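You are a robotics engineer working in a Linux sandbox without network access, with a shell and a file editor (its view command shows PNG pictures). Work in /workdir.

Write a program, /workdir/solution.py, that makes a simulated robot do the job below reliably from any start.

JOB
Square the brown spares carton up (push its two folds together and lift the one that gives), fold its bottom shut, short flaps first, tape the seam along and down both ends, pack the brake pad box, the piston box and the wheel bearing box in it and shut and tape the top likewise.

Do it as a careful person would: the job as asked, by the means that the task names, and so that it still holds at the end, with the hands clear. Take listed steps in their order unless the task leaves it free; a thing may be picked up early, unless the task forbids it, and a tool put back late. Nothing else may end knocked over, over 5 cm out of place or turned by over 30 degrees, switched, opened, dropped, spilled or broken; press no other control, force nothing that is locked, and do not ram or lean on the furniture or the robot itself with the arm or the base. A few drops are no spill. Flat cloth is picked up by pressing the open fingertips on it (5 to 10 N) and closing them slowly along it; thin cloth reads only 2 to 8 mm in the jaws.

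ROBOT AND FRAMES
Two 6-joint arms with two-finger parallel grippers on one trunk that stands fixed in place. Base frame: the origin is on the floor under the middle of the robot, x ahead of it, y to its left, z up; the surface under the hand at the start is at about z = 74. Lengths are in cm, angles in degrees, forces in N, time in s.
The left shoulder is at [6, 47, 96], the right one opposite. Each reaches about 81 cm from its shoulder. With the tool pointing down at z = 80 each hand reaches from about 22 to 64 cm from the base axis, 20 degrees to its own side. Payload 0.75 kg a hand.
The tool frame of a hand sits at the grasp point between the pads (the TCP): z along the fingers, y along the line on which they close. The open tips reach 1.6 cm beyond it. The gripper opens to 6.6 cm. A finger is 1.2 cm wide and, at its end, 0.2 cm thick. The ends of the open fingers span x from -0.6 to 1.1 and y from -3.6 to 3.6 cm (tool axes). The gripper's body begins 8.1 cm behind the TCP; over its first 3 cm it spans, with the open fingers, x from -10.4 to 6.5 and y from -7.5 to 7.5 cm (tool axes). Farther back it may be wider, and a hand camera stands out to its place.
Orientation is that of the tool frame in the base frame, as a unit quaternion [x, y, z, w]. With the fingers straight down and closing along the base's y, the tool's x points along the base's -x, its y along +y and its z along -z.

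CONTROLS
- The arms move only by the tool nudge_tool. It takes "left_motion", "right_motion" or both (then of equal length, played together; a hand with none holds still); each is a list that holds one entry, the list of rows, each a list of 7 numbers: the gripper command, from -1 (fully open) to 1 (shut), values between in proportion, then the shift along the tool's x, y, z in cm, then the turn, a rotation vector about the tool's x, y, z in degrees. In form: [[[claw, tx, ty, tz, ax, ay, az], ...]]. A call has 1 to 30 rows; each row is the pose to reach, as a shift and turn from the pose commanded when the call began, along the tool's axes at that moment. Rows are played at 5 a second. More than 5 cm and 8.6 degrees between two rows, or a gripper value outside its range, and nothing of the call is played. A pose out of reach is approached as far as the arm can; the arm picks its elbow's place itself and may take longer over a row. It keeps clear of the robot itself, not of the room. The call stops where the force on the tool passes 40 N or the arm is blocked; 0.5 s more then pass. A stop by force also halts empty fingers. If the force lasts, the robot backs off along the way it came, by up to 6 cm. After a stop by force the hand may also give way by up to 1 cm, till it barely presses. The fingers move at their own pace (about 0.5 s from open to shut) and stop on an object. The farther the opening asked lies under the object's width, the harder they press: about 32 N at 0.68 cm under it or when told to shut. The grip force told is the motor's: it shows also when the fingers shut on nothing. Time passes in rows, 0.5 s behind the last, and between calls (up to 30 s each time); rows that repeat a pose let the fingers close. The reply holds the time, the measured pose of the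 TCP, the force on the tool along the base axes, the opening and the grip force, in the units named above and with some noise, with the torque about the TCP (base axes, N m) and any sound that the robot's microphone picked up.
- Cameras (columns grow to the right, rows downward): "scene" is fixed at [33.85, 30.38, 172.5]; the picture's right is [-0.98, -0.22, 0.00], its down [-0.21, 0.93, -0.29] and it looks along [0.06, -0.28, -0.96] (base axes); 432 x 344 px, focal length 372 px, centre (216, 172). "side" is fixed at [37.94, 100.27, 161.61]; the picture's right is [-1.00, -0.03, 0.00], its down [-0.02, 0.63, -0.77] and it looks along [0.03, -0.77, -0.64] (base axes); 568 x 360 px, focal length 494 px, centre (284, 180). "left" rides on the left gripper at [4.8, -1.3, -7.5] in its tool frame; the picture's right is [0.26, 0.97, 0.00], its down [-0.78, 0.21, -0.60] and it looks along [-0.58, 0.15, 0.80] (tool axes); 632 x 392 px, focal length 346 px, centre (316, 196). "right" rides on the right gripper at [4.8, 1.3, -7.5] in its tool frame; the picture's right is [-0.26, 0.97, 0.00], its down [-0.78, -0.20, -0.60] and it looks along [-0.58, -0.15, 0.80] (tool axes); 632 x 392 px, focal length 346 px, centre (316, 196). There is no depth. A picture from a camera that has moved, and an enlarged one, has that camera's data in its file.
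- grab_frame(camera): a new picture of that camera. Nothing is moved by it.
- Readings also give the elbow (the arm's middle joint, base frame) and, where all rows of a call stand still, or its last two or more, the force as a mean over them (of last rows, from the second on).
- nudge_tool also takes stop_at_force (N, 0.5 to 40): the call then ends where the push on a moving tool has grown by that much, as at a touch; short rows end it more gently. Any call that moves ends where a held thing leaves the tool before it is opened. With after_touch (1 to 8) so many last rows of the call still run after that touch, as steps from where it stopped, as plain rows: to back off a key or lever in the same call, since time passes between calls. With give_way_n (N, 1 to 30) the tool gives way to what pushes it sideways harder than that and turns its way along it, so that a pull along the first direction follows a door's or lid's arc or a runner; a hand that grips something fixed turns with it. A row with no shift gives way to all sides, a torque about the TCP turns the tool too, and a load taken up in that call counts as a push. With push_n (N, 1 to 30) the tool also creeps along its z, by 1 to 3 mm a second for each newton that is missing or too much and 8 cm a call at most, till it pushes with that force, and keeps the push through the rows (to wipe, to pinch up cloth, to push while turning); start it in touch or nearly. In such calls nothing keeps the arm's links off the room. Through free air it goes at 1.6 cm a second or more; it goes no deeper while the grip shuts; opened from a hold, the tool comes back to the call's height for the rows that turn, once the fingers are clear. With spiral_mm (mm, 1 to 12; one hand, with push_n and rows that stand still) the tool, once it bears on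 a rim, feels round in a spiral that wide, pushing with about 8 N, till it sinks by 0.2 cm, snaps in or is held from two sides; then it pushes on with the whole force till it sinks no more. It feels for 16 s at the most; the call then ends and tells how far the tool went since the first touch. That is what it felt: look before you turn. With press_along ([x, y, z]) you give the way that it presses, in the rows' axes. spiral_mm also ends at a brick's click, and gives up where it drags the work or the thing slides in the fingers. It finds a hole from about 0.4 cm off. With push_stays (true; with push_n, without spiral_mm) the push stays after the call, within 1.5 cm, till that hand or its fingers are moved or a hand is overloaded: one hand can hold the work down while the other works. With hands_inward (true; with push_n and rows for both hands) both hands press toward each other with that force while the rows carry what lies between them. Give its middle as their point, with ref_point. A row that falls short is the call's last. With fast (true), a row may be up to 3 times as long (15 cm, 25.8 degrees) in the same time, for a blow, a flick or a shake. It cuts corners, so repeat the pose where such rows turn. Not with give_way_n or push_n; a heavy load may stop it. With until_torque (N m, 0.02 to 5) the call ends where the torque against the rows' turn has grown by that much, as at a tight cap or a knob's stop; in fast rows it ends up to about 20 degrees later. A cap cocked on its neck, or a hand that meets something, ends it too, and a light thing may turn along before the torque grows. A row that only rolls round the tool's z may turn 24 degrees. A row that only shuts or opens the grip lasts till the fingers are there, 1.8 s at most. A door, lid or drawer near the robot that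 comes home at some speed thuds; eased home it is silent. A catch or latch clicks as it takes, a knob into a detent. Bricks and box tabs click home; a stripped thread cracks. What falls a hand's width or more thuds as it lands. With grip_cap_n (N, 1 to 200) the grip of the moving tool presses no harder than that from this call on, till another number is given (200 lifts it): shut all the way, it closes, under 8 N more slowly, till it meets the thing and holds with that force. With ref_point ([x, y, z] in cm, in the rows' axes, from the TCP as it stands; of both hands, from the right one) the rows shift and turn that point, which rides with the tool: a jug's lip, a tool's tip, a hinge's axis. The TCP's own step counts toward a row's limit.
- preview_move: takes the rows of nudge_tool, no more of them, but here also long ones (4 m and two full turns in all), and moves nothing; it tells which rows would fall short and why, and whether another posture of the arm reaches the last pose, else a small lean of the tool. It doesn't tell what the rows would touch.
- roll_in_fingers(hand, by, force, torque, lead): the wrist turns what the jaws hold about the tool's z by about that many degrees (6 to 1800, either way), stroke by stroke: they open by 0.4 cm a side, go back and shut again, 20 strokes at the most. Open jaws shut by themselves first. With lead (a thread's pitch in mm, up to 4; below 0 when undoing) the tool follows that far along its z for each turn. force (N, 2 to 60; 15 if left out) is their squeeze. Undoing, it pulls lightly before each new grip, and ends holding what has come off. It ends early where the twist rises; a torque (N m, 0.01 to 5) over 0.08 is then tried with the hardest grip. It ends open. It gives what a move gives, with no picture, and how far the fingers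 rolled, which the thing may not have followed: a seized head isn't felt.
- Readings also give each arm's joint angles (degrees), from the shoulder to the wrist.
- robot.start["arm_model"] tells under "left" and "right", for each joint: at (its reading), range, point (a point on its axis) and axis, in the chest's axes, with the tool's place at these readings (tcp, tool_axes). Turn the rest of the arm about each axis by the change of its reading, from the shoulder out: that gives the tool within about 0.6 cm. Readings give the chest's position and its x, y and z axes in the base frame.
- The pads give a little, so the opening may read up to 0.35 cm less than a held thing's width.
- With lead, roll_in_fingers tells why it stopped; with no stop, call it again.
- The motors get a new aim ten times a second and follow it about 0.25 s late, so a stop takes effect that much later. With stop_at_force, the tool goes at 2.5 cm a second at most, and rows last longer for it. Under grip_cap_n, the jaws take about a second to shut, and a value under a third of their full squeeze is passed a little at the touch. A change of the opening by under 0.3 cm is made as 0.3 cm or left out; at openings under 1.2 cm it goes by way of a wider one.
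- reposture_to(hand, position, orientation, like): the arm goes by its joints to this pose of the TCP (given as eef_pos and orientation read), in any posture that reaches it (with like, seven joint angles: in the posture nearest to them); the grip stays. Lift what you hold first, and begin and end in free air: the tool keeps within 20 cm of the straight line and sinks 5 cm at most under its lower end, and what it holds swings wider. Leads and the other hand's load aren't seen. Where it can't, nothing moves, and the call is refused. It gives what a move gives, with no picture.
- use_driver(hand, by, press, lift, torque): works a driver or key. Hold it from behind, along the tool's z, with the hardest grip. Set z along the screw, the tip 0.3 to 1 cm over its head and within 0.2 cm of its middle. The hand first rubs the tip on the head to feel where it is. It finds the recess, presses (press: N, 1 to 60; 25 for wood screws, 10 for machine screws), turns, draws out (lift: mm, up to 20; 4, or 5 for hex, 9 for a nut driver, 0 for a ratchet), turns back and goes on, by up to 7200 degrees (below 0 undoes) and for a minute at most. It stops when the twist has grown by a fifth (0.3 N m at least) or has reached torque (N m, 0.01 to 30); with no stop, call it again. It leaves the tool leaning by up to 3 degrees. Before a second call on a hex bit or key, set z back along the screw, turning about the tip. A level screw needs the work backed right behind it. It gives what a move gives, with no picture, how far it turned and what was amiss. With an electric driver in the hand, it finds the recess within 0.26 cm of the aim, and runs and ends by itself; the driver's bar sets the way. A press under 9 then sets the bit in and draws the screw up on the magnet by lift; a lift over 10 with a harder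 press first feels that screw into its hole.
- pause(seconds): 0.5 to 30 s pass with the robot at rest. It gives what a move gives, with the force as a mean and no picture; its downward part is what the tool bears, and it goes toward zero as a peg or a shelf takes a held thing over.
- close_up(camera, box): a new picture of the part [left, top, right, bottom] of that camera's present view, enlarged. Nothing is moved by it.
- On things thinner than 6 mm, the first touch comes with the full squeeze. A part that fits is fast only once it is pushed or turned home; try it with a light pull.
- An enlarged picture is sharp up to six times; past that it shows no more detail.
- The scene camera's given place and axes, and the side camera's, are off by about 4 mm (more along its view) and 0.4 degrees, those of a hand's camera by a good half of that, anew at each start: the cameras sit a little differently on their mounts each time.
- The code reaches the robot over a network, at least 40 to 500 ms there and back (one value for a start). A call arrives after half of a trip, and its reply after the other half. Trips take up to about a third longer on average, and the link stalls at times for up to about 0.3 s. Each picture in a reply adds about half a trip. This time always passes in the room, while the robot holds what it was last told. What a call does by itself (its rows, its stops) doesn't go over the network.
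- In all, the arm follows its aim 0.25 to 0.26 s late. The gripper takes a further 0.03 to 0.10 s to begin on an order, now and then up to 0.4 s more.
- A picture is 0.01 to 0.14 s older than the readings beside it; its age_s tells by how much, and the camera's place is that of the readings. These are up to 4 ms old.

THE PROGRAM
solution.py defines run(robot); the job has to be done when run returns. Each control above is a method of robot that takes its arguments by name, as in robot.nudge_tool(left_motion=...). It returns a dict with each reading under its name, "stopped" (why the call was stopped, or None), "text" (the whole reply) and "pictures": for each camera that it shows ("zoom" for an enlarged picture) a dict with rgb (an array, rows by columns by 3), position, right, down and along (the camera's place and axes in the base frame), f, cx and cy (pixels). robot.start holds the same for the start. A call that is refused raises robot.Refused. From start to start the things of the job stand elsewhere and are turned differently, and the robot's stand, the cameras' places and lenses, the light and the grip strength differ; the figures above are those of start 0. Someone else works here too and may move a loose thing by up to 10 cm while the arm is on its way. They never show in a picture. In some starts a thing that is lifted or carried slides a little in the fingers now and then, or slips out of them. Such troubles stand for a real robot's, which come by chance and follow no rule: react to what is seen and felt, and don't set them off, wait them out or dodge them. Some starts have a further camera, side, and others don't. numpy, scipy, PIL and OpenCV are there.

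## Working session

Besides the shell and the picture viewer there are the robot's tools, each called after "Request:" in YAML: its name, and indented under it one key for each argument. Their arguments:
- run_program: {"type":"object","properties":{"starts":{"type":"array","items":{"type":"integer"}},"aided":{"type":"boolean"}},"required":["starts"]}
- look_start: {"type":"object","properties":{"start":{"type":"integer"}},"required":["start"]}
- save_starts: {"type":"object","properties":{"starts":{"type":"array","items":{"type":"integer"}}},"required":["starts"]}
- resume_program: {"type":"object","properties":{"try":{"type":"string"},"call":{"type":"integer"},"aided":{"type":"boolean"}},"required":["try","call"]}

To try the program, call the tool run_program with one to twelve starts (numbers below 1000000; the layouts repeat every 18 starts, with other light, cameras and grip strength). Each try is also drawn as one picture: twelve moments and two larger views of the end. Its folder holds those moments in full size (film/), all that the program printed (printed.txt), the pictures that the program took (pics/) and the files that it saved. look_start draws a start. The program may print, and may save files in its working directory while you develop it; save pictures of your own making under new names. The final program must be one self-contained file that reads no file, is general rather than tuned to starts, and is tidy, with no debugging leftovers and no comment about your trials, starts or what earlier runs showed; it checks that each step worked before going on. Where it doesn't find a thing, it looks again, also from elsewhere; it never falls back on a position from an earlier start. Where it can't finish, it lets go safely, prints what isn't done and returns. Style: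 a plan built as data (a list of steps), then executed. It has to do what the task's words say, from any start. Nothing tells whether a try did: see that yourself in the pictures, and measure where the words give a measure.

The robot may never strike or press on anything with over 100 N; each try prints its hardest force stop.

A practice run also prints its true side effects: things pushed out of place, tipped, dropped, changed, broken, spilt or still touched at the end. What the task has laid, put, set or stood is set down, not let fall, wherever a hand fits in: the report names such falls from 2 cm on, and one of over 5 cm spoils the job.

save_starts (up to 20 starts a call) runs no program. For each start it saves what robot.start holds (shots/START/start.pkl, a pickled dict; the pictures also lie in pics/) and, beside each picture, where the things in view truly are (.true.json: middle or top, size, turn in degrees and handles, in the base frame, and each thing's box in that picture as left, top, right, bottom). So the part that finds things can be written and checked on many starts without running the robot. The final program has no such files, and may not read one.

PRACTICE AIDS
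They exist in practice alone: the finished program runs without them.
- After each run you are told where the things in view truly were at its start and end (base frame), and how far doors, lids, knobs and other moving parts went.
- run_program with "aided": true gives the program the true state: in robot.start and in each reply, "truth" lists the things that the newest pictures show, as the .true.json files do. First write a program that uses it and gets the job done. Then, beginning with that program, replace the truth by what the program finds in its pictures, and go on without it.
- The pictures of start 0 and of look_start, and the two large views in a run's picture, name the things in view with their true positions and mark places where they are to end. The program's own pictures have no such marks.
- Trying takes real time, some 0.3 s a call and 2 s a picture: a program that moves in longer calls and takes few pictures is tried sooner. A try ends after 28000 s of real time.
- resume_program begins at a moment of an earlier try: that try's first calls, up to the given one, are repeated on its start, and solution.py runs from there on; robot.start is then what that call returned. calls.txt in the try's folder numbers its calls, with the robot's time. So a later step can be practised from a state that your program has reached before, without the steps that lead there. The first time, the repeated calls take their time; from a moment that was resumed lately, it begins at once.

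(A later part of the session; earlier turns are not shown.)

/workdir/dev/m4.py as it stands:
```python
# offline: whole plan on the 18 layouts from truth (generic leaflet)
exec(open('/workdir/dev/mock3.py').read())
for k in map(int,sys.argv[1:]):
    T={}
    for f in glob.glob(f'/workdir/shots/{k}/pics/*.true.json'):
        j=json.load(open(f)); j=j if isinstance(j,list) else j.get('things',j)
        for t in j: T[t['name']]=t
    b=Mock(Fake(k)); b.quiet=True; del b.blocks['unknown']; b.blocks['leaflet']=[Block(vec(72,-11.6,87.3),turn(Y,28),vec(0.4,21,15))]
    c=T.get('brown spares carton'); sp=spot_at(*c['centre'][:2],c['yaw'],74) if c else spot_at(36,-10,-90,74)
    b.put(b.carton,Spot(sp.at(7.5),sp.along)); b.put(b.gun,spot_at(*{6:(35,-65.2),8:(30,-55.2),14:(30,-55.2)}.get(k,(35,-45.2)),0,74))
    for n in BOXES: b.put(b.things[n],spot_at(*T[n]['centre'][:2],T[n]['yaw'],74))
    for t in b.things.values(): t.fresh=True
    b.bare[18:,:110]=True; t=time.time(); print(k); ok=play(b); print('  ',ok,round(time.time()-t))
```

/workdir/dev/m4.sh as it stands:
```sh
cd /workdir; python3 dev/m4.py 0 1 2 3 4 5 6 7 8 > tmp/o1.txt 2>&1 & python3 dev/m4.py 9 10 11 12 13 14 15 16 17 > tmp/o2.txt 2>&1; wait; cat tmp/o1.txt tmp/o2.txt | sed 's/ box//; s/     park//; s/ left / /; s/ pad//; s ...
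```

```bash
cd /workdir && cat src/h_find.py src/g_things.py
```

```text
# --------------------------------------------------------------------------- finding things
# Places on the table to look at, in two rounds.
SURVEY = ([('right', 44, -52), ('left', 42, -2), ('left', 50, 16), ('left', 42, 34), ('right', 42, -16)],
          [('right', 56, -32), ('right', 34, -64), ('left', 32, 14), ('left', 56, 36), ('right', 54, 0)])
CLEARLY = 700                               # pixels by which another form has to fit better
GRID = np.stack([*np.mgrid[10:80, -70:75], np.full((70, 145), LEVEL)], axis=-1)


class Watcher(Looker):
    """Finds the things of the job by fitting their shapes to pictures of the hand cameras."""

    def __init__(self, robot):
        super().__init__(robot)
        self.carton, self.gun = Carton(CARTON, ['card'], Form(LYING, FLAT)), Gun(GUN, ['red', 'tape'], LYING)
        boxes = [Box(name, [colour], size) for name, (colour, size) in BOXES.items()]
        self.things = {thing.name: thing for thing in (self.carton, self.gun, *boxes)}
        self.bare = np.zeros(GRID.shape[:2], bool)

    def put(self, thing, spot, form=None):
        thing.spot, thing.form = spot, form or thing.form
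        self.blocks[thing.name] = blocks_round(spot, thing.shape)

    def scores(self, thing, views, expected=()):
        """How each pixel speaks for the thing. What may hide it does not speak against it, and what may
        share its colour speaks for it only where it is expected."""
        others = [hull for name in self.things if name != thing.name for hull in hulls_of(self.blocks.get(name, []), 0.3)]
        scores = []
        for view in views:
            depth = ((np.vstack(expected) - view.place) @ view.axes[:, 2]).mean() if expected else np.inf
            before = cover(view, [hull for hull in others if ((hull - view.place) @ view.axes[:, 2]).min() < depth])
            score = likeness(view, thing.colours)
            score[(score < 0) & (view.hidden | before > 0) | (view.hidden > 0) & (view.tints[2] < 0.28)] = 0
            foreign = view.hidden | view.backdrop | cover(view, others)
            score[(score > 0) & (foreign > cv2.dilate(cover(view, expected), PLAY))] = 0
            scores.append(filled(score) if thing.name in BOXES else score)
        return scores

    def match(self, thing, views):
        """Fits a thing where it was, and then wherever its colour shows. Tells whether it was found."""
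        scores = self.scores(thing, views)

        def masks(form, x, y, direction):
            return [cover(view, spot_at(x, y, direction, LEVEL).holds(thing.shape_of(form))) for view in views]

        def guesses():
            if thing.spot:
                yield *thing.spot.middle[:2], heading(thing.spot.along)
            middle = np.vstack(thing.shape).mean(0)
            places = [view.on_level(patch[None], LEVEL + middle[2])[0]
                      for view, score in zip(views, scores) for patch in patches(score)]
            yield from sorted(((*(place - about_z(angle) @ middle)[:2], angle) for place in places for angle in thing.directions),
                              key=lambda guess: -merit(scores, masks(thing.form, *guess)))[:4]

        for guess in guesses():
            form, best, fits = None, thing.form, {thing.form: Fit(scores, partial(masks, thing.form), guess, (1, 1, 4))}
            while best != form:
                form, values = best, fits[best].values
                others = sorted(set(thing.variants(form)) - set(fits), key=lambda other: -merit(scores, masks(other, *values)))
                fits.update({other: Fit(scores, partial(masks, other), values, (0.5, 0.5, 2)) for other in others[:3]})
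                best = max(fits, key=lambda other: fits[other].best + CLEARLY * (other == form))
            if self.convinces(thing, form, fits):
                self.put(thing, spot_at(*fits[form].values, LEVEL), form)
                thing.fresh = True
                return True
        return False

    def convinces(self, thing, form, fits):
        return fits[form].misfit < 0.12 and fits[form].firmness((0.6, 0.6, 4)) > thing.firmness

    def survey(self, things=None):
        """Looks the table over till the things are found."""
        missing, views = list(things or self.things.values()), []
        for places in SURVEY:
            for hand, x, y in places:
                views += self.views_over(hand, vec(x, y, LEVEL))
            missing = [thing for thing in missing if not self.match(thing, views)]
            self.map_table(views)
            if not missing:
                self.blocks.pop('unknown', None)
                return views
        raise Trouble(f'the {missing[0].name} was not found')

    def locate(self, thing, more=()):
        """Looks at a thing from above, and elsewhere if it is not there. Returns the views."""
        hands = HANDS if thing is self.carton else ['left' if thing.spot.middle[1] > 0 else 'right']
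        for swing, height in ((0, 40), (-35, 46)):
            target = thing.spot.at(*np.vstack(thing.shape).mean(0))
            views = [view for hand in hands for view in self.views_over(hand, target, height, 15, swing * SIDES[hand])]
            if views and self.match(thing, [*views, *more]):
                return [*views, *more]
        return self.survey([thing])

    def measure_wall(self, views):
        """Fits the angle of the lying carton's walls finely, to close pictures of its two folds."""
        carton = self.carton
        scores = self.scores(carton, views, carton.spot.holds(carton.shape))

        def placed(along, wall):
            return Spot(carton.spot.at(along), carton.spot.along), carton.form._replace(wall=wall)

        def masks(*values):
            spot, form = placed(*values)
            return [cover(view, spot.holds(carton.shape_of(form))) for view in views]

        self.put(carton, *placed(*Fit(scores, masks, (0, carton.form.wall), (0.2, 1.5)).values))

    def rule_out(self, views, **angles):
        """Tells whether the views speak against these angles of the carton's flaps."""
        carton, scores = self.carton, self.scores(self.carton, views)
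        seen, other = (merit(scores, [cover(view, carton.spot.holds(carton.shape_of(form))) for view in views])
                       for form in (carton.form, carton.form._replace(**angles)))
        return seen - other > 120

    def see(self, thing):
        if not thing.fresh:
            self.locate(thing)

    def confirm(self, thing, *hands):
        """Checks, from where the hands stand, that a thing has not been moved. Returns the views."""
        thing.fresh, views = False, [self.snap(hand) for hand in hands]
        wrong, seen = self.dissent(thing, views)
        if wrong > 0.08 * seen + 100:
            raise Trouble(f'the {thing.name} is not where it was seen')
        return views

    def dissent(self, thing, views):
        """How many pixels speak plainly against the thing's place, and how many show anything of that place."""
        scores = self.scores(thing, views, thing.spot.holds(thing.shape))

        def counts(form):
            wrong = seen = 0
            for view, score in zip(views, scores):
                inside = cover(view, thing.spot.holds(thing.shape_of(form)))
                wrong += (score[cv2.erode(inside, PLAY) > 0] < -0.5).sum() + (score[cv2.dilate(inside, PLAY) == 0] > 0.5).sum()
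                seen += (np.abs(score[inside > 0]) > 0.5).sum()
            return wrong, seen

        return min(map(counts, [thing.form] + thing.variants(thing.form) * (thing is self.carton)))

    def see_hold(self, hand):
        """Finds how the held thing sits now: it may have slid and swung between the pads. Returns the change."""
        arm, view = self.arms[hand], self.snap(hand)
        hold, (p, R) = arm.hold, view.tool
        if self.width(hand) < 1:
            raise Trouble(f'the {hold.thing.name} has slipped from the fingers')

        def placed(hulls, along=0, up=0, swing=0, give=0, aside=0):
            return [p + hold.moved(along, up, swing).points(hull + aside * Y) @ (R @ turn(X, give)).T for hull in hulls]

        def whole(*values):
            return [cover(view, placed(hold.thing.shape, *values))]

        def handle_and_roll(*values):
            plate, handle, roll = (cover(view, placed(hulls, *values)) for hulls in ([PLATE], HANDLE, ROLL))
            return [np.uint8(handle > plate), np.uint8(roll > plate | handle)]

        def doubt(along, up, swing, give, aside):
            """The picture tells little of a slide along the line of sight, and things seldom slide."""
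            if hold.thing is self.gun:
                return 250 * np.square(hold.pinch + (along, 0, up) - PINCH).sum()
            return np.square([along, up, give, aside]) @ (400, 400, 10, 3000)

        if hold.thing is self.gun:
            tape = likeness(view, ['tape'])
            scores, masks = [redness(view), tape * ((tape > 0) | (view.tints[2] < 1.1))], handle_and_roll
        else:
            scores, masks = self.scores(hold.thing, [view], placed(hold.thing.shape)), whole
        fit = max((Fit(scores, masks, (0, 0, swing, 0, 0), (0.3, 0.3, 3, 1, 0.1), doubt) for swing in (0, -9, 9)),
                  key=lambda fit: fit.best)
        self.last_fit = fit
        if fit.misfit > 0.2:
            raise Trouble(f'the {hold.thing.name} could not be made out in the fingers')
        arm.hold = hold.moved(*fit.values[:3])
        return fit.values[:3]

    def map_table(self, views):
        """Notes where the table top shows, or has a thing of the job on it."""
        things = [hull for name in self.things for hull in hulls_of(self.blocks.get(name, []), 1)]
        for view in views:
            _, strength, light = view.tints
            plain = (strength < 0.06) & (light > 0.8) & (view.hidden == 0) & (view.backdrop == 0)
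            plain = np.uint8(plain) | cover(view, things)
            self.bare |= cv2.remap(plain, np.float32(view.pixels(GRID)), None, cv2.INTER_NEAREST) > 0

    def table_round(self, points):
        """How far the table is known to reach beyond all of these points."""
        patch = cv2.connectedComponents(cv2.morphologyEx(np.uint8(self.bare), cv2.MORPH_CLOSE, np.ones((3, 3))))[1]
        table = np.pad(np.uint8(patch == np.bincount(patch[patch > 0]).argmax()), 1)
        cells = np.clip(np.rint(points - GRID[0, 0])[:, :2].astype(int) + 1, 0, np.array(table.shape) - 1)
        return cv2.distanceTransform(table, cv2.DIST_L2, 5)[tuple(cells.T)].min()

# --------------------------------------------------------------------------- the things of the job
CARTON, GUN, BRAKE, PISTON, BEARING = 'carton', 'tape gun', 'brake pad box', 'piston box', 'wheel bearing box'
BOXES = {BRAKE: ('red', (9, 5, 3)), PISTON: ('blue', (7.5, 5.4, 5.2)), BEARING: ('yellow', (8, 4.6, 2.8))}
LYING, BOTTOM_UP, UPRIGHT = 'lying', 'bottom up', 'upright'
MIDDLES = {BOTTOM_UP: 12.55, UPRIGHT: 5.35}         # height of the middle of the standing carton's walls
FLAT, SQUARE = 2, 68                                # angles between the walls: when flat, and the least that will do
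CREASED, PRESSED = 28, 51                           # to where a flap springs back, from creasing and from lying flat

# The gun lies on its side plate. Its axes run from the handle to the roller, to the side of the roll, and up.
GUN_MASS, GUN_MIDDLE, ROLLER = 0.4, vec(11, 1.5, 2.9), vec(23.75, -3.55, 2.9)
HANDLE = [CORNERS * (6.5, 1, 1.6) + (0.5, 0, 2.9), CORNERS * (0.75, 1, 0.85) + (6.25, 0, 1.15)]
PLATE = vec(*[(u, v, w) for u, v in ((5.5, -1.3), (5.5, 4), (20, 4), (22, -2.7)) for w in (0, 0.3)])
ROLL = [vec(*[(u, v, w) for u, v in outline for w in (0.5, 5.3)]) for outline in
        ([(13 + 5 * cos(a), 2.95 + 5 * sin(a)) for a in range(0, 360, 15)], [(16.6, 6.4), (23, -4.2)])]
PIN = vec(1.2, 0, 0.9)                              # the point of the pads about which a held thing swings
PINCH = vec(1, 0, 0.9)                              # the point of the hanging gun that lies there

# The carton's stance, the angle between its walls, and the angles by which its upper flaps are folded in.
Form = namedtuple('Form', 'stance wall shorts front back', defaults=(90, 0, 0, 0))


class Thing:
    """Something of the job, as it was last seen. Its form is what may differ about its shape, a list of convex hulls."""
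    directions = range(-180, 180, 20)       # in which it is sought
    firmness = 150                          # the least number of pixels that have to pin it down

    def __init__(self, name, colours, form):
        self.name, self.colours, self.form, self.spot = name, colours, form, None
        self.fresh = False                  # whether it was left alone since it was seen

    @property
    def shape(self):
        return self.shape_of(self.form)


class Carton(Thing):
    directions = range(-160, -10, 20)

    @staticmethod
    @lru_cache(None)
    def shape_of(form):
        slant = 7.5 * vec(cos(form.wall), sin(form.wall), 0)
        folds = [-10.5 * X - slant, 10.5 * X - slant, 10.5 * X + slant, -10.5 * X + slant]
        walls, flaps = [], []
        for k, (angle, half) in enumerate(((form.front, 5.05), (form.shorts, 4.7), (form.back, 5.05), (form.shorts, 4.7))):
            start, end = folds[k], folds[(k + 1) % 4]
            along = unit(end - start)
            out, foot = cross(along, Z), 5.35 if form.stance == UPRIGHT else half + 7.5
            walls.append(vec(*[fold + up * Z + face * out
                               for fold in (start, end) for up in (-foot, half) for face in (0, 0.35)]))
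            flap, normal = Z * cos(angle) - out * sin(angle), Z * sin(angle) + out * cos(angle)
            flaps.append(vec(*[edge + 0.17 * out + half * Z + reach * flap + face * normal
                               for edge in (start + 0.1 * along, end - 0.1 * along)
                               for reach in (0, 7.5) for face in (-0.17, 0.17)]))
        if form.stance == LYING:
            return [hull[:, [0, 2, 1]] + (0.35 + slant[1]) * Z for hull in walls + flaps]
        return [hull + MIDDLES[form.stance] * Z for hull in [np.vstack(walls), *flaps]]

    @staticmethod
    def variants(form):
        if form.stance == LYING:
            return [form._replace(wall=wall) for wall in (FLAT, 7, 13, 22, 32, 44, 56, 68, 80, 90)]
        changes = [dict.fromkeys(flaps, angle) for flaps in (['front'], ['back'], ['front', 'back'])
                   for angle in (0, CREASED, PRESSED)]
        changes += [{'shorts': angle} for angle in (0, PRESSED, 85)]
        changes += [{'wall': wall} for wall in (45, 60, 72, 82, 90, 100) if form.stance == BOTTOM_UP and not form.shorts]
        return [form._replace(**change) for change in changes]


class Gun(Thing):
    balls = vec(*[(u, 0, 2.9, 1.9) for u in (-4.5, -1.5, 1.5, 4.5)], (8, 0, 1.4, 2.6), (17, -1, 1.4, 2.6), (20, -2, 1.4, 2.2),
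                *[(13 + 2.6 * cos(a), 2.95 + 2.6 * sin(a), 2.9, 3.2) for a in range(0, 360, 60)],
                *[(23, -3, w, 1.7) for w in (1.3, 2.9, 4.5)])

    def shape_of(self, form):
        return HANDLE + ROLL

    def variants(self, form):
        return []


class Box(Thing):
    """Its form is its length, width and height as it stands: on its bottom, its side or its end."""
    directions, firmness = range(0, 180, 30), 20

    @property
    def balls(self):
        length, width, height = self.form
        return vec(*[(u * length, 0, height / 2, math.hypot(width, height) / 2) for u in (-0.3, 0, 0.3)])

    def shape_of(self, form):
        return [(CORNERS + Z) * form / 2]

    def variants(self, form):
        length, width, height = BOXES[self.name][1]
        return [(length, width, height), (width, height, length)] + [(length, height, width)] * (width - height > 0.5)


class Hold(namedtuple('Hold', 'thing pinch pivot')):
    """How a thing sits in the fingers: its own point that the pads pinch, and the angle by which it has swung down."""

    @cached_property
    def axes(self):
        return leaning(X, self.pivot).T

    def points(self, own):
        """Points of the thing in the tool's axes."""
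        return PIN + (own - self.pinch) @ self.axes.T

    def moved(self, along, up, swing):
        return Hold(self.thing, self.pinch + (along, 0, up), self.pivot + swing)

    @cached_property
    def balls(self):
        return np.c_[self.points(self.thing.balls[:, :3]), self.thing.balls[:, 3]]


def blocks_round(spot, hulls):
    return [Block(spot.at(*(hull.max(0) + hull.min(0)) / 2), spot.axes, np.ptp(hull, axis=0) / 2) for hull in hulls]
```

```bash
cd /workdir && cat src/i_poses.py src/y_plan.py src/z_run.py src/c_room.py
```

```text
# --------------------------------------------------------------------------- poses of the hands at the work
LEAD = vec(0, 0, 1.7)                       # the front corner of leaning fingertips
PAD = vec(0.8, 0, 1.7)                      # where leaning fingertips bear on something level
GRIP, NOSE = vec(1.6, 0, 2.9), vec(24.75, 0, 0)     # where the fingers take the gun, and the edge on which it tilts
PIVOT = 108                                 # the gun's angle in the fingers at work


def on_flat(point, spot, lift=0, force=None):
    """The open fingertips on the flat carton, upright so that they do not slip."""
    return Way(spot.at(*point, 1 + lift), leaning(spot.across, 0), OPEN, force, TIP)


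def at_folds(front, wall, push=0, gap=0, lift=0):
    """Shut fingertips in the two folds of the lying carton, whose walls stand at that angle to its lower long wall."""
    lean, under = np.interp(wall, [20, 85], [24, 54]), np.interp(wall, [FLAT, 12, 60, 90], [-0.1, -0.35, -0.35, 0])
    return {'left': Way(front.at(-10.6 - 0.2 * sin(wall) - gap, 0, sin(lean) - 0.2 + lift), leaning(front.along, lean),
                        SHUT, push * front.along - min(push, 1.5) * Z, LEAD),
            'right': Way(front.at(10.6 + 15 * cos(wall) + gap, 0, 15 * sin(wall) + under + lift), leaning(-front.along, 30),
                         SHUT, -push * front.along, LEAD)}


def past_square(hinge, angle, push=3.5):
    """The left fingertips lift the long wall about its hinge while the right ones pin the short wall upright."""
    wall = hinge.along * cos(angle) - Z * sin(angle)
    return {'left': Way(hinge.at(up=0.45) - 21.3 * wall, leaning(hinge.along, 54), SHUT, push * wall, LEAD),
            'right': Way(hinge.at(up=15.15), leaning(-hinge.along, 30), SHUT, -9 * Z, LEAD)}


def between_hands(spot, height, roll=0, gap=0, push=0, lean=86):
    """Both hands with spread fingertips on the carton's short walls, rolled about its length."""
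    return {hand: Way(spot.at(-side * (10.9 + gap), 0, height), turn(-spot.along, roll) @ leaning(side * spot.along, lean),
                      claw_for(3.3), side * push * spot.along, TIP) for hand, side in SIDES.items()}


def on_short_flaps(body, flap, angle, reach, lift=0, push=0, roll=0, gap=6.6, wall=90):
    """The open hands on the short flaps: with both fingertips (flap 0), or astride a long flap (-1 front, 1 back).
    The tips meet a steep flap end on, where they do not slip."""
    ways = {}
    for hand, side in SIDES.items():
        inward = about_z(wall - 90) @ body.along * side
        normal, outward = Z * sin(angle) - inward * cos(angle), inward * sin(angle) + Z * cos(angle)
        R = leaning(inward, np.clip(96 - angle, 55, 88))
        outer = flap * np.sign(R[:, 1] @ body.across)
        ways[hand] = Way(body.at(-side * 10.67, flap * 2.48, 4.7) + reach * outward + (0.3 + lift) * normal,
                         R @ about_z(outer * roll), claw_for(gap), -push * normal, vec(0.6, -outer * (gap / 2 + 0.1), 1.7))
    return ways


def on_long_flap(body, flap, along, reach, angle, lift=0, push=0):
    """A point on the outside of a long flap, and a push there."""
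    inward = -flap * body.across
    normal, outward = Z * sin(angle) - inward * cos(angle), inward * sin(angle) + Z * cos(angle)
    return body.at(along, flap * 7.68, 5.05) + reach * outward + (0.25 + lift) * normal, -push * normal


def holding(body, along=0.3, across=1.3, lift=0, push=15):
    """The shut left fingers, camera up, lying across the seam from the front."""
    skew, lean = (np.interp(across, [-6.2, -1], ends) for ends in ([32, 18], [42, 63]))
    R = leaning(body.along * sin(skew) + body.across * cos(skew), lean) @ about_z(180)
    return Way(body.at(along, across, 5.3 + lift), R, SHUT, -push * Z, LEAD)


def on_gun(spot, grip, tilt, lean, lift=0):
    """The hand at that point of the gun while the gun stands on its nose, tilted up by that angle."""
    return Way(spot.at(*NOSE + about_y(tilt) @ (grip - NOSE) + lift * Z), leaning(spot.along, lean))


def with_roller(hold, body, along, up, slant, push=(0, 0), across=0):
    """The gun's roller at a place measured from the seam's middle, the handle ahead by the slant.
    Allows for the give of the grip, and of the wrist, which sets the roller aside."""
    force = push[0] * body.along + push[1] * Z
    u, v = -Z * cos(slant) - body.along * sin(slant), Z * sin(slant) - body.along * cos(slant)
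    R = np.column_stack([u, v, cross(u, v)]) @ hold.axes.T
    roller, middle = hold.points(ROLLER), hold.points(GUN_MIDDLE)
    moment = (cross(R @ roller, -force) + cross(R @ middle, -9.81 * GUN_MASS * Z)) @ cross(u, v) / 100
    give = turn(hold.axes[:, 2], np.sign(moment) * np.interp(abs(moment), [0, 0.5, 0.9, 1.3, 2.5], [0, 1.8, 5.5, 7, 8]))
    across += np.interp(along, [-11, -8, 12], [0.65, 0.15, 0.35]) + np.interp(push[0], [-5, 0], [-0.4, 0])
    return Way(body.at(along, across, 5.25 + up), R @ give.T, SHUT, force, give @ roller)


def on_box(spot, lean, ahead, height, tilt=0):
    """Ways to a box along the open fingers, and up with it. A tilt to the side reaches farther."""
    R, p = turn(spot.along, tilt) @ leaning(spot.along, lean), spot.at(ahead, 0, height + 2 * abs(sin(tilt)))
    return [Way(p - 7 * R[:, 2], R, OPEN), Way(p, R), Way(p + 6 * Z, R)]


def with_box(hold, spot):
    """Ways down to the spot with a held box, and away from it along the fingers."""
    R = spot.axes @ hold.axes.T
    return [Way(spot.at(*hold.pinch) + shift, R, at=PIN) for shift in (5 * Z, 1.5 * Z, -0.05 * Z, Z - 6 * R[:, 2])]

# --------------------------------------------------------------------------- the plan
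Step = namedtuple('Step', 'words action')
PLAN = [Step('calibrate the arms', Job.calibrate),
        Step('find the things', Job.survey),
        Step('square the carton up', Job.square),
        Step('stand it bottom up', Job.stand_up),
        Step('fold its bottom shut', Job.fold),
        Step('tape its bottom', Job.tape),
        Step('turn it over', Job.turn_over),
        *[Step(f'pack the {name}', partial(Job.pack, name=name)) for name in BOXES],
        Step('fold its top shut', Job.fold),
        Step('tape its top', Job.tape),
        Step('take the hands away', Job.withdraw)]
TRIES = 8


def carry_out(job, step):
    """Tells whether the step worked; after a trouble the hands let go safely and try anew."""
    for attempt in range(TRIES):
        try:
            if attempt:
                job.recover()
            step.action(job)
            return True
        except (Trouble, job.robot.Refused) as trouble:
            print(f'Trouble at "{step.words}": {trouble}')
    return False


def run(robot):
    job = Job(robot)
    for number, step in enumerate(PLAN):
        if not carry_out(job, step):
            for action in (job.recover, job.withdraw):
                with suppress(Trouble, robot.Refused):
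                    action()
            print('Not done:', '; '.join(step.words for step in PLAN[number:]))
            return
    print('The job is done.')

# --------------------------------------------------------------------------- keeping clear
Block = namedtuple('Block', 'middle axes half')
CORNERS = vec(*[(x, y, z) for x in (-1, 1) for y in (-1, 1) for z in (-1, 1)])
HAND_BALLS = vec(*[(0, y, -8.4, 2.3) for y in (-5.6, -2.8, 0, 2.8, 5.6)], (5, -1.5, -8, 1.8), (5, 1.5, -8, 1.8),
                 (-8.8, 0, -11.2, 3.2), (-5.5, 0, -11.5, 3), (0, 0, -12, 3.5), (0, 0, -16, 3.5), (0, 0, -20, 3.7))
FINGER_BALLS = vec((0.5, 0.1, 1.2, 0.55), (0.3, 0.4, -0.3, 1.0), (0.1, 0.9, -2.2, 1.6), (0, 1.3, -4.8, 2.4))
JOINT_COST = vec(1, 1, 0.8, 0.4, 0.5, 0.3)


def hulls_of(blocks, more=0):
    return [middle + CORNERS * (half + more) @ axes.T for middle, axes, half in blocks]


def claw_for(gap):
    return 1 - gap / 3.3


def balls_of(arm, q, claw):
    """Middles and radii of balls that cover the hand, what it holds and the forearm."""
    _, points, p, R = arm.links(q)
    finger = FINGER_BALLS + (0, 1.65 * (1 - claw), 0, 0)
    balls = np.vstack([finger, finger * (1, -1, 1, 1), HAND_BALLS, *([arm.hold.balls] if arm.hold else [])])
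    fore = points[2] + np.linspace(0, 0.85, 6)[:, None] * (points[3] - points[2])
    return np.vstack([p + balls[:, :3] @ R.T, fore]), np.r_[balls[:, 3], [3.6] * 6]


def between(these, those):
    """The gap between two sets of balls."""
    return (np.linalg.norm(these[0][:, None] - those[0], axis=2) - these[1][:, None] - those[1]).min()


class Mover(Rig):
    """Moves the arms round the things in the room."""

    def __init__(self, robot):
        super().__init__(robot)
        self.blocks = {'table': [Block(vec(50, 0, 44), np.eye(3), vec(80, 150, 30))],
                       'platform': [Block(vec(-3, 0, 63), np.eye(3), vec(22, 90, 20.5))]}
        self.dice = np.random.default_rng(0)

    def gauge(self, hand, skip=(), claw=None):
        """A function that tells how far an arm, at given joint angles, is from everything else."""
        arm, other = self.arms[hand], self.arms[OTHER[hand]]
        middle, axes, half = map(np.array, zip(*[block for name, blocks in self.blocks.items() if name not in skip
                                                 for block in blocks]))
        others = balls_of(other, other.aim, other.claw)

        def clearance(q):
            points, radii = balls_of(arm, q, arm.claw if claw is None else claw)
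            out = np.abs((points - middle[:, None]) @ axes) - half[:, None]
            gap = (np.linalg.norm(np.maximum(out, 0), axis=2) + np.minimum(out.max(2), 0) - radii).min()
            return gap if other.name in skip else min(gap, between((points, radii), others) - 1)
        return clearance

    def route(self, hand, goal, margin=2.0):
        """Joint angles to pass on a free way to the goal."""
        arm, clearance = self.arms[hand], self.gauge(hand)
        ends = [(q, clearance(q)) for q in (arm.aim, goal)]

        def free(q):
            need = min(margin, *(gap - 0.15 + 0.08 * np.abs((q - end) * JOINT_COST).max() for end, gap in ends))
            return clearance(q) > need

        def free_between(a, b):
            count = math.ceil(np.abs((b - a) * JOINT_COST).max() / 1.2) + 1
            return all(free(a + k / count * (b - a)) for k in self.dice.permutation(count))

        nodes = [arm.aim, goal]
        for q in (arm.aim, goal):
            p, R = arm.pose_of(q)
            for back, up in ((0, 5), (0, 12), (0, 22), (5, 0), (5, 10)):
                near = arm.nearest(p - back * R[:, 2] + up * Z, R, q)
                if near is not None and arm.room(near) > 3 and free(near):
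                    nodes.append(near)
        blocked, known = set(), set()
        for spread in (15, 25, 35, 50):
            for share in self.dice.random(60):
                q = arm.aim + share * (goal - arm.aim) + spread * self.dice.normal(size=6) - vec(0, 15, 0, 0, 0, 0)
                if arm.room(q) > 5 and arm.links(q)[1][3, 0] > 14 and free(q):
                    nodes.append(q)
            cost = 8 + np.linalg.norm((np.array(nodes)[:, None] - nodes) * JOINT_COST, axis=2)
            while True:
                for a, b in blocked:
                    cost[a, b] = cost[b, a] = 0
                before, path = dijkstra(cost, indices=0, return_predecessors=True)[1], [1]
                while path[-1] > 0:
                    path.append(before[path[-1]])
                if path[-1] < 0:
                    break
                for a, b in zip(path, path[1:]):
                    if (a, b) not in known:
                        (known if free_between(nodes[a], nodes[b]) else blocked).add((a, b))
                    if (a, b) in blocked:
                        break
                else:
                    return [nodes[k] for k in path[-2::-1]]
        raise NoRoom(f'no free way for the {hand} arm')

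    def travel(self, hand, goal, claw=None):
        """Takes an arm through free air to the given joint angles."""
        arm = self.arms[hand]
        arm.claw = arm.claw if claw is None else claw
        for _ in range(3):
            with suppress(FellShort):
                self.glide(hand, self.route(hand, goal), 3.0 if arm.hold else 5.0)
                if np.abs(arm.joints - goal).max() < 8:
                    return
            self.resync(arm)
        raise Trouble(f'the {hand} arm did not reach its posture')

    def posture_for(self, hand, ways, skip=(), room=0):
        """The joint angles at the first waypoint from which the arm gets best through all of them."""
        arm, first, options = self.arms[hand], ways[0], []
        clearance = self.gauge(hand, (*skip, *HANDS), first.claw)
        for q in arm.postures(first.p - (0 if first.at is None else first.R @ first.at), first.R):
            try:
                path = np.array([q] + [row[0] for row in self.rows_through({hand: ways}, 2, 6, q)[hand]])
            except NoRoom:
                continue
            left, jump = min(map(arm.room, path)), np.abs(np.diff(path, axis=0)).max()
            if left > room and jump < 25 and min(map(clearance, path)) > -0.5:
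                options.append((np.abs((q - arm.aim) * JOINT_COST).sum() + 30 * (max(0, 12 - left) + max(0, jump - 12)), q))
        if not options:
            raise NoRoom(f'the {hand} arm has no room at {np.round(first.p)}')
        return min(options, key=lambda option: option[0])[1]

    def can(self, hand, ways, *skip, room=3):
        with suppress(NoRoom):
            return self.posture_for(hand, ways, skip, room) is not None
        return False

    def get_ready(self, paths, *skip):
        """Takes each hand to its first waypoint, in a posture that suits the rest."""
        goals = {hand: self.posture_for(hand, ways, skip) for hand, ways in paths.items()}
        self.make_way(*next(iter(goals.items())))
        for hand, ways in paths.items():
            self.travel(hand, goals[hand], ways[0].claw)
        self.settle(*paths)

    def make_way(self, hand, goal):
        """Draws the other hand back if it is idle and near the given joint angles of this one."""
        arm, other = self.arms[hand], self.arms[OTHER[hand]]
        if not other.force.any() and between(balls_of(arm, goal, OPEN), balls_of(other, other.aim, other.claw)) < 8:
            self.stand_back(other.name)

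    def stand_back(self, hand):
        self.travel(hand, self.posture_for(hand, [Way(vec(32, 30 * SIDES[hand], 104), leaning(X, 15))]))
```

```bash
cd /workdir && cat dev/final.sh && bash dev/final.sh; wc -l solution.py; grep -n "mark\|last_\|truth" solution.py | head; (time bash dev/m4.sh | grep -c True) 2>&1 | tail -5
```

```text
#!/bin/bash
# the final program: src without the dev hooks
cd /workdir; cat src/*.py | grep -v 'self\.mark(\|self\.last_' > solution.py; python3 -m py_compile solution.py && python3 -m pyflakes solution.py 2>/dev/null; wc solution.py; awk 'length>130' solution.py | wc -l
 1847 11445 95359 solution.py
0
1847 solution.py
604:        spots, marks = sift.detectAndCompute(grey, 1 - cv2.dilate(dark, np.ones((15, 15))))
605:        if marks is None:
607:        return np.array([spot.pt for spot in spots]), np.sqrt(marks / marks.sum(1, keepdims=True))
18

real	1m28.418s
user	2m39.954s
sys	0m0.694s
```

Request:
run_program:
  starts: [112,113,114,115]

```text
start 112: the program ran to its end; ended at 1838 s after 816 calls; force stops 0; side effects: none; picture: runs/137_start112/film.png
truly, at the start (base frame, cm): brown spares carton middle [40.5, -6.9, 74.2], turned -85.0 degrees; brake pad box middle [35.1, 12.4, 75.5], turned 23.0 degrees; brown spares carton inside top [36.0, -7.3, 81.8], turned -85.0 degrees; piston box middle [50.8, 12.8, 76.6], turned 3.0 degrees; wheel bearing box middle [61.9, 7.5, 75.4], turned 135.0 degrees; brown spares carton back wall middle [41.7, -21.8, 75.1], turned to 178.0 degrees (shut 90.0, open 0.0); brown spares carton back bottom flap middle [32.9, -22.6, 75.1], turned to 0.0 degrees (shut 90.0, open 0.0); brown spares carton back top flap middle [50.6, -21.1, 75.1], turned to 0.0 degrees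 (shut 90.0, open 0.0); brown spares carton front bottom flap middle [31.6, -7.6, 74.2], turned to 0.0 degrees (shut 90.0, open 0.0); brown spares carton left wall middle [40.2, -3.9, 74.8], turned to 2.0 degrees (shut 90.0, open 0.0); brown spares carton left bottom flap middle [31.7, -4.6, 74.8], turned to 0.0 degrees (shut 90.0, open 0.0); brown spares carton front top flap middle [49.3, -6.1, 74.2], turned to 0.0 degrees (shut 90.0, open 0.0); brown spares carton left top flap middle [48.7, -3.2, 74.8], turned to 0.0 degrees (shut 90.0, open 0.0)
truly, at the end (base frame, cm): brown spares carton middle [47.0, -16.5, 79.2], turned -100.0 degrees; brake pad box middle [41.4, -11.5, 76.2], turned 24.0 degrees; brown spares carton inside top [39.5, -15.2, 74.8], turned -100.0 degrees; piston box middle [40.3, -20.0, 77.3], turned -54.0 degrees; wheel bearing box middle [41.7, -11.7, 79.1], turned -153.0 degrees; brown spares carton right top flap middle [38.3, -22.0, 83.9], turned to 90.0 degrees (shut 90.0, open 0.0); brown spares carton back top flap middle [35.6, -14.6, 84.3], turned to 90.2 degrees (shut 90.0, open 0.0); brown spares carton right wall middle [37.6, -25.8, 79.2], turned to 89.8 degrees (shut 90.0, open 0.0); brown spares carton front top flap middle [43.3, -15.9, 84.3], turned to 90.3 degrees (shut 90.0, open 0.0); brown spares carton back wall middle [31.9, -14.0, 79.2], turned to 90.2 degrees (shut 90.0, open 0.0); brown spares carton left top flap middle [40.6, -8.5, 83.9], turned to 90.0 degrees (shut 90.0, open 0.0); brown spares carton back bottom flap middle [35.6, -14.6, 74.2], turned to 90.0 degrees (shut 90.0, open 0.0); brown spares carton front bottom flap middle [43.3, -15.9, 74.2], turned to 90.0 degrees (shut 90.0, open 0.0); brown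 spares carton left wall middle [41.2, -4.7, 79.2], turned to 89.8 degrees (shut 90.0, open 0.0); brown spares carton left bottom flap middle [40.6, -8.5, 74.5], turned to 89.7 degrees (shut 90.0, open 0.0); red tape gun middle [46.8, -58.4, 76.9], turned -3.0 degrees
truly, parts that move: brown spares carton back wall turns from 90 (shut) to 0 (open) degrees: 178 at the start, 45.6 to 178 on the way, 90.2 at the end; brown spares carton back bottom flap turns from 90 (shut) to 0 (open) degrees: 0 at the start, 0 to 90.4 on the way, 90 at the end; brown spares carton back top flap turns from 90 (shut) to 0 (open) degrees: 0 at the start, -1.4 to 90.3 on the way, 90.2 at the end; brown spares carton front bottom flap turns from 90 (shut) to 0 (open) degrees: 0 at the start, 0 to 90.3 on the way, 90 at the end; brown spares carton left wall turns from 90 (shut) to 0 (open) degrees: 2 at the start, 2 to 134.4 on the way, 89.8 at the end; brown spares carton left bottom flap turns from 90 (shut) to 0 (open) degrees: 0 at the start, 0 to 114.5 on the way, 89.7 at the end; brown spares carton front top flap turns from 90 (shut) to 0 (open) degrees: 0 at the start, -3.5 to 90.3 on the way, 90.3 at the end; brown spares carton left top flap turns from 90 (shut) to 0 (open) degrees: 0 at the start, 0 to 114.1 on the way, 90 at the end
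Trouble at "tape its bottom": the tape does not hold the seam and both ends
Trouble at "tape its bottom": the tape does not hold the seam and both ends
Trouble at "tape its bottom": the tape does not hold the seam and both ends
The job is done.

start 113: the program ran to its end; ended at 1289 s after 549 calls; force stops 0; side effects: none; picture: runs/137_start113/film.png
truly, at the start (base frame, cm): brown spares carton middle [38.3, -10.8, 74.2], turned -77.0 degrees; brake pad box middle [32.5, 8.5, 75.5], turned 80.0 degrees; brown spares carton inside top [34.0, -11.9, 81.8], turned -77.0 degrees; piston box middle [42.3, 27.4, 76.6], turned 59.0 degrees; wheel bearing box middle [55.1, 9.7, 75.4], turned -143.0 degrees; brown spares carton back wall middle [41.8, -25.4, 75.1], turned to 178.0 degrees (shut 90.0, open 0.0); brown spares carton back bottom flap middle [33.1, -27.5, 75.1], turned to 0.0 degrees (shut 90.0, open 0.0); brown spares carton front bottom flap middle [29.7, -12.9, 74.2], turned to 0.0 degrees (shut 90.0, open 0.0); brown spares carton left wall middle [37.7, -7.9, 74.8], turned to 2.0 degrees (shut 90.0, open 0.0); brown spares carton right wall middle [42.5, -28.4, 74.4], turned to 2.0 degrees (shut 90.0, open 0.0); brown spares carton left bottom flap middle [29.4, -9.8, 74.8], turned to 0.0 degrees (shut 90.0, open 0.0); brown spares carton right bottom flap middle [34.2, -30.3, 74.4], turned to -0.0 degrees (shut 90.0, open 0.0); brown spares carton back top flap middle [50.4, -23.4, 75.1], turned to 0.0 degrees (shut 90.0, open 0.0); brown spares carton front top flap middle [47.0, -8.8, 74.2], turned to 0.0 degrees (shut 90.0, open 0.0); brown spares carton left top flap middle [45.9, -6.0, 74.8], turned to 0.0 degrees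 (shut 90.0, open 0.0); brown spares carton right top flap middle [50.7, -26.4, 74.4], turned to -0.0 degrees (shut 90.0, open 0.0)
truly, at the end (base frame, cm): brown spares carton middle [46.6, -17.0, 79.2], turned -100.0 degrees; brake pad box middle [40.9, -12.5, 76.2], turned 27.0 degrees; brown spares carton inside top [39.0, -15.7, 74.8], turned -100.0 degrees; piston box middle [40.2, -20.9, 77.3], turned -52.0 degrees; wheel bearing box middle [41.1, -12.4, 79.1], turned -153.0 degrees; brown spares carton right top flap middle [37.8, -22.5, 83.9], turned to 90.0 degrees (shut 90.0, open 0.0); brown spares carton back top flap middle [35.2, -15.1, 84.3], turned to 90.1 degrees (shut 90.0, open 0.0); brown spares carton right wall middle [37.1, -26.2, 79.2], turned to 89.6 degrees (shut 90.0, open 0.0); brown spares carton front top flap middle [42.8, -16.4, 84.3], turned to 90.3 degrees (shut 90.0, open 0.0); brown spares carton back wall middle [31.4, -14.4, 79.2], turned to 90.4 degrees (shut 90.0, open 0.0); brown spares carton left top flap middle [40.2, -9.0, 83.9], turned to 90.0 degrees (shut 90.0, open 0.0); brown spares carton back bottom flap middle [35.2, -15.1, 74.2], turned to 90.0 degrees (shut 90.0, open 0.0); brown spares carton front bottom flap middle [42.8, -16.4, 74.2], turned to 90.0 degrees (shut 90.0, open 0.0); brown spares carton left wall middle [40.9, -5.2, 79.2], turned to 89.6 degrees (shut 90.0, open 0.0); brown spares carton left bottom flap middle [40.2, -9.0, 74.5], turned to 89.7 degrees (shut 90.0, open 0.0); red tape gun middle [49.1, -48.5, 76.9], turned -1.0 degrees
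truly, parts that move: brown spares carton back wall turns from 90 (shut) to 0 (open) degrees: 178 at the start, 45 to 178 on the way, 90.4 at the end; brown spares carton back bottom flap turns from 90 (shut) to 0 (open) degrees: 0 at the start, 0 to 90.4 on the way, 90 at the end; brown spares carton front bottom flap turns from 90 (shut) to 0 (open) degrees: 0 at the start, 0 to 90.3 on the way, 90 at the end; brown spares carton left wall turns from 90 (shut) to 0 (open) degrees: 2 at the start, 2 to 135 on the way, 89.6 at the end; brown spares carton right wall turns from 90 (shut) to 0 (open) degrees: 2 at the start, 2 to 135 on the way, 89.6 at the end; brown spares carton left bottom flap turns from 90 (shut) to 0 (open) degrees: 0 at the start, 0 to 114.9 on the way, 89.7 at the end; brown spares carton right bottom flap turns from 90 (shut) to 0 (open) degrees: -0 at the start, -0 to 114.8 on the way, 89.7 at the end; brown spares carton back top flap turns from 90 (shut) to 0 (open) degrees: 0 at the start, 0 to 90.3 on the way, 90.1 at the end
The job is done.

start 114: the program ran to its end; ended at 1319 s after 549 calls; force stops 0; side effects: none; picture: runs/137_start114/film.png
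truly, at the start (base frame, cm): brake pad box middle [33.4, 3.3, 75.5], turned 171.0 degrees; brown spares carton inside top [34.1, -25.0, 81.8], turned -87.0 degrees; piston box middle [45.3, 0.6, 76.6], turned -82.0 degrees; wheel bearing box middle [54.9, -2.2, 75.4], turned -18.0 degrees; brown spares carton back bottom flap middle [30.4, -40.2, 75.1], turned to 0.0 degrees (shut 90.0, open 0.0); brown spares carton back wall middle [39.3, -39.8, 75.1], turned to 178.0 degrees (shut 90.0, open 0.0); brown spares carton front bottom flap middle [29.7, -25.2, 74.2], turned to 0.0 degrees (shut 90.0, open 0.0); brown spares carton left bottom flap middle [29.9, -22.2, 74.8], turned to 0.0 degrees (shut 90.0, open 0.0); brown spares carton left wall middle [38.4, -21.8, 74.8], turned to 2.0 degrees (shut 90.0, open 0.0); brown spares carton back top flap middle [48.1, -39.3, 75.1], turned to 0.0 degrees (shut 90.0, open 0.0); brown spares carton front top flap middle [47.4, -24.4, 74.2], turned to 0.0 degrees (shut 90.0, open 0.0); brown spares carton left top flap middle [46.9, -21.4, 74.8], turned to 0.0 degrees (shut 90.0, open 0.0); red tape gun middle [49.4, -63.5, 76.9], turned 0.0 degrees
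truly, at the end (base frame, cm): brown spares carton middle [46.6, -17.1, 79.2], turned -101.0 degrees; brake pad box middle [40.9, -11.9, 76.2], turned -154.0 degrees; brown spares carton inside top [39.1, -15.7, 74.8], turned -101.0 degrees; piston box middle [40.1, -20.9, 77.3], turned -54.0 degrees; wheel bearing box middle [41.7, -12.0, 79.1], turned 25.0 degrees; brown spares carton right top flap middle [37.8, -22.4, 83.9], turned to 90.0 degrees (shut 90.0, open 0.0); brown spares carton back top flap middle [35.3, -15.0, 84.3], turned to 90.0 degrees (shut 90.0, open 0.0); brown spares carton right wall middle [37.1, -26.2, 79.2], turned to 89.7 degrees (shut 90.0, open 0.0); brown spares carton front top flap middle [42.9, -16.4, 84.3], turned to 90.3 degrees (shut 90.0, open 0.0); brown spares carton back wall middle [31.5, -14.3, 79.2], turned to 90.3 degrees (shut 90.0, open 0.0); brown spares carton left top flap middle [40.3, -9.0, 83.9], turned to 90.0 degrees (shut 90.0, open 0.0); brown spares carton back bottom flap middle [35.3, -15.0, 74.2], turned to 90.0 degrees (shut 90.0, open 0.0); brown spares carton front bottom flap middle [42.9, -16.4, 74.2], turned to 90.0 degrees (shut 90.0, open 0.0); brown spares carton left wall middle [41.0, -5.2, 79.2], turned to 89.7 degrees (shut 90.0, open 0.0); brown spares carton left bottom flap middle [40.3, -9.0, 74.5], turned to 89.7 degrees (shut 90.0, open 0.0)
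truly, parts that move: brown spares carton back bottom flap turns from 90 (shut) to 0 (open) degrees: 0 at the start, 0 to 90.4 on the way, 90 at the end; brown spares carton back wall turns from 90 (shut) to 0 (open) degrees: 178 at the start, 45.6 to 178 on the way, 90.3 at the end; brown spares carton front bottom flap turns from 90 (shut) to 0 (open) degrees: 0 at the start, 0 to 90.3 on the way, 90 at the end; brown spares carton left bottom flap turns from 90 (shut) to 0 (open) degrees: 0 at the start, 0 to 110.5 on the way, 89.7 at the end; brown spares carton left wall turns from 90 (shut) to 0 (open) degrees: 2 at the start, 2 to 134.4 on the way, 89.7 at the end; brown spares carton back top flap turns from 90 (shut) to 0 (open) degrees: 0 at the start, -1 to 90.2 on the way, 90 at the end; brown spares carton front top flap turns from 90 (shut) to 0 (open) degrees: 0 at the start, -3 to 90.3 on the way, 90.3 at the end; brown spares carton left top flap turns from 90 (shut) to 0 (open) degrees: 0 at the start, 0 to 108.3 on the way, 90 at the end
The job is done.

start 115: the program ran to its end; ended at 1239 s after 528 calls; force stops 0; side effects: none; picture: runs/137_start115/film.png
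truly, at the start (base frame, cm): brown spares carton middle [47.7, -10.1, 74.2], turned -103.0 degrees; brake pad box middle [37.7, 9.3, 75.5], turned 137.0 degrees; brown spares carton inside top [43.4, -9.1, 81.8], turned -103.0 degrees; piston box middle [56.2, 9.6, 76.6], turned -161.0 degrees; wheel bearing box middle [59.7, 22.7, 75.4], turned -140.0 degrees; brown spares carton back bottom flap middle [35.7, -22.7, 75.1], turned to 0.0 degrees (shut 90.0, open 0.0); brown spares carton right bottom flap middle [35.4, -25.8, 74.4], turned to -0.0 degrees (shut 90.0, open 0.0); brown spares carton front bottom flap middle [39.1, -8.1, 74.2], turned to 0.0 degrees (shut 90.0, open 0.0); brown spares carton left bottom flap middle [40.2, -5.3, 74.8], turned to 0.0 degrees (shut 90.0, open 0.0); brown spares carton back wall middle [44.4, -24.7, 75.1], turned to 178.0 degrees (shut 90.0, open 0.0); brown spares carton right wall middle [43.7, -27.7, 74.4], turned to 2.0 degrees (shut 90.0, open 0.0); brown spares carton left wall middle [48.4, -7.2, 74.8], turned to 2.0 degrees (shut 90.0, open 0.0); brown spares carton back top flap middle [53.0, -26.8, 75.1], turned to 0.0 degrees (shut 90.0, open 0.0); brown spares carton front top flap middle [56.4, -12.2, 74.2], turned to 0.0 degrees (shut 90.0, open 0.0); brown spares carton left top flap middle [56.7, -9.1, 74.8], turned to 0.0 degrees (shut 90.0, open 0.0)
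truly, at the end (base frame, cm): brown spares carton middle [46.7, -17.2, 79.2], turned -101.0 degrees; brake pad box middle [41.1, -12.5, 76.2], turned -153.0 degrees; brown spares carton inside top [39.2, -15.8, 74.8], turned -101.0 degrees; piston box middle [40.1, -21.1, 77.3], turned 126.0 degrees; wheel bearing box middle [41.6, -12.1, 79.1], turned -155.0 degrees; brown spares carton right top flap middle [37.9, -22.5, 83.9], turned to 90.0 degrees (shut 90.0, open 0.0); brown spares carton back top flap middle [35.4, -15.1, 84.3], turned to 90.0 degrees (shut 90.0, open 0.0); brown spares carton right wall middle [37.2, -26.3, 79.2], turned to 89.9 degrees (shut 90.0, open 0.0); brown spares carton front top flap middle [43.0, -16.5, 84.3], turned to 90.3 degrees (shut 90.0, open 0.0); brown spares carton back wall middle [31.6, -14.3, 79.2], turned to 90.1 degrees (shut 90.0, open 0.0); brown spares carton left top flap middle [40.5, -9.0, 83.9], turned to 90.0 degrees (shut 90.0, open 0.0); brown spares carton right bottom flap middle [37.9, -22.5, 74.5], turned to 89.7 degrees (shut 90.0, open 0.0); brown spares carton back bottom flap middle [35.4, -15.1, 74.2], turned to 90.0 degrees (shut 90.0, open 0.0); brown spares carton front bottom flap middle [43.0, -16.5, 74.2], turned to 90.0 degrees (shut 90.0, open 0.0); brown spares carton left wall middle [41.2, -5.3, 79.2], turned to 89.9 degrees (shut 90.0, open 0.0); brown spares carton left bottom flap middle [40.5, -9.0, 74.5], turned to 89.7 degrees (shut 90.0, open 0.0)
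truly, parts that move: brown spares carton back bottom flap turns from 90 (shut) to 0 (open) degrees: 0 at the start, 0 to 90.4 on the way, 90 at the end; brown spares carton right bottom flap turns from 90 (shut) to 0 (open) degrees: -0 at the start, -0 to 115 on the way, 89.7 at the end; brown spares carton front bottom flap turns from 90 (shut) to 0 (open) degrees: 0 at the start, 0 to 90.3 on the way, 90 at the end; brown spares carton left bottom flap turns from 90 (shut) to 0 (open) degrees: 0 at the start, 0 to 113.7 on the way, 89.7 at the end; brown spares carton back wall turns from 90 (shut) to 0 (open) degrees: 178 at the start, 45.3 to 178 on the way, 90.1 at the end; brown spares carton right wall turns from 90 (shut) to 0 (open) degrees: 2 at the start, 2 to 134.7 on the way, 89.9 at the end; brown spares carton left wall turns from 90 (shut) to 0 (open) degrees: 2 at the start, 2 to 134.7 on the way, 89.9 at the end; brown spares carton back top flap turns from 90 (shut) to 0 (open) degrees: 0 at the start, -1 to 90.3 on the way, 90 at the end
Trouble at "pack the wheel bearing box": the fingers have not closed on the wheel bearing box
The job is done.
```

```bash
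cd /workdir; ls runs/137_start112 runs/137_start112/film; ls runs/137_start112/pics | wc -l; grep -n "snap\|rip" runs/137_start112/calls.txt | cut -c1-160 | head -60; head -5 runs/137_start112/calls.txt | cut -c1-250
```

```text
runs/137_start112:
calls.txt
film
film.png
pics
printed.txt
solution.py

runs/137_start112/film:
00_0s.png
01_57s.png
02_103s.png
03_171s.png
04_273s.png
05_433s.png
06_612s.png
07_849s.png
08_1050s.png
09_1296s.png
10_1515s.png
11_1838s.png
370
1 0.9 s reposture_to
2 1.8 s reposture_to
3 4.9 s nudge_tool
4 5.7 s nudge_tool
5 5.9 s grab_frame
```

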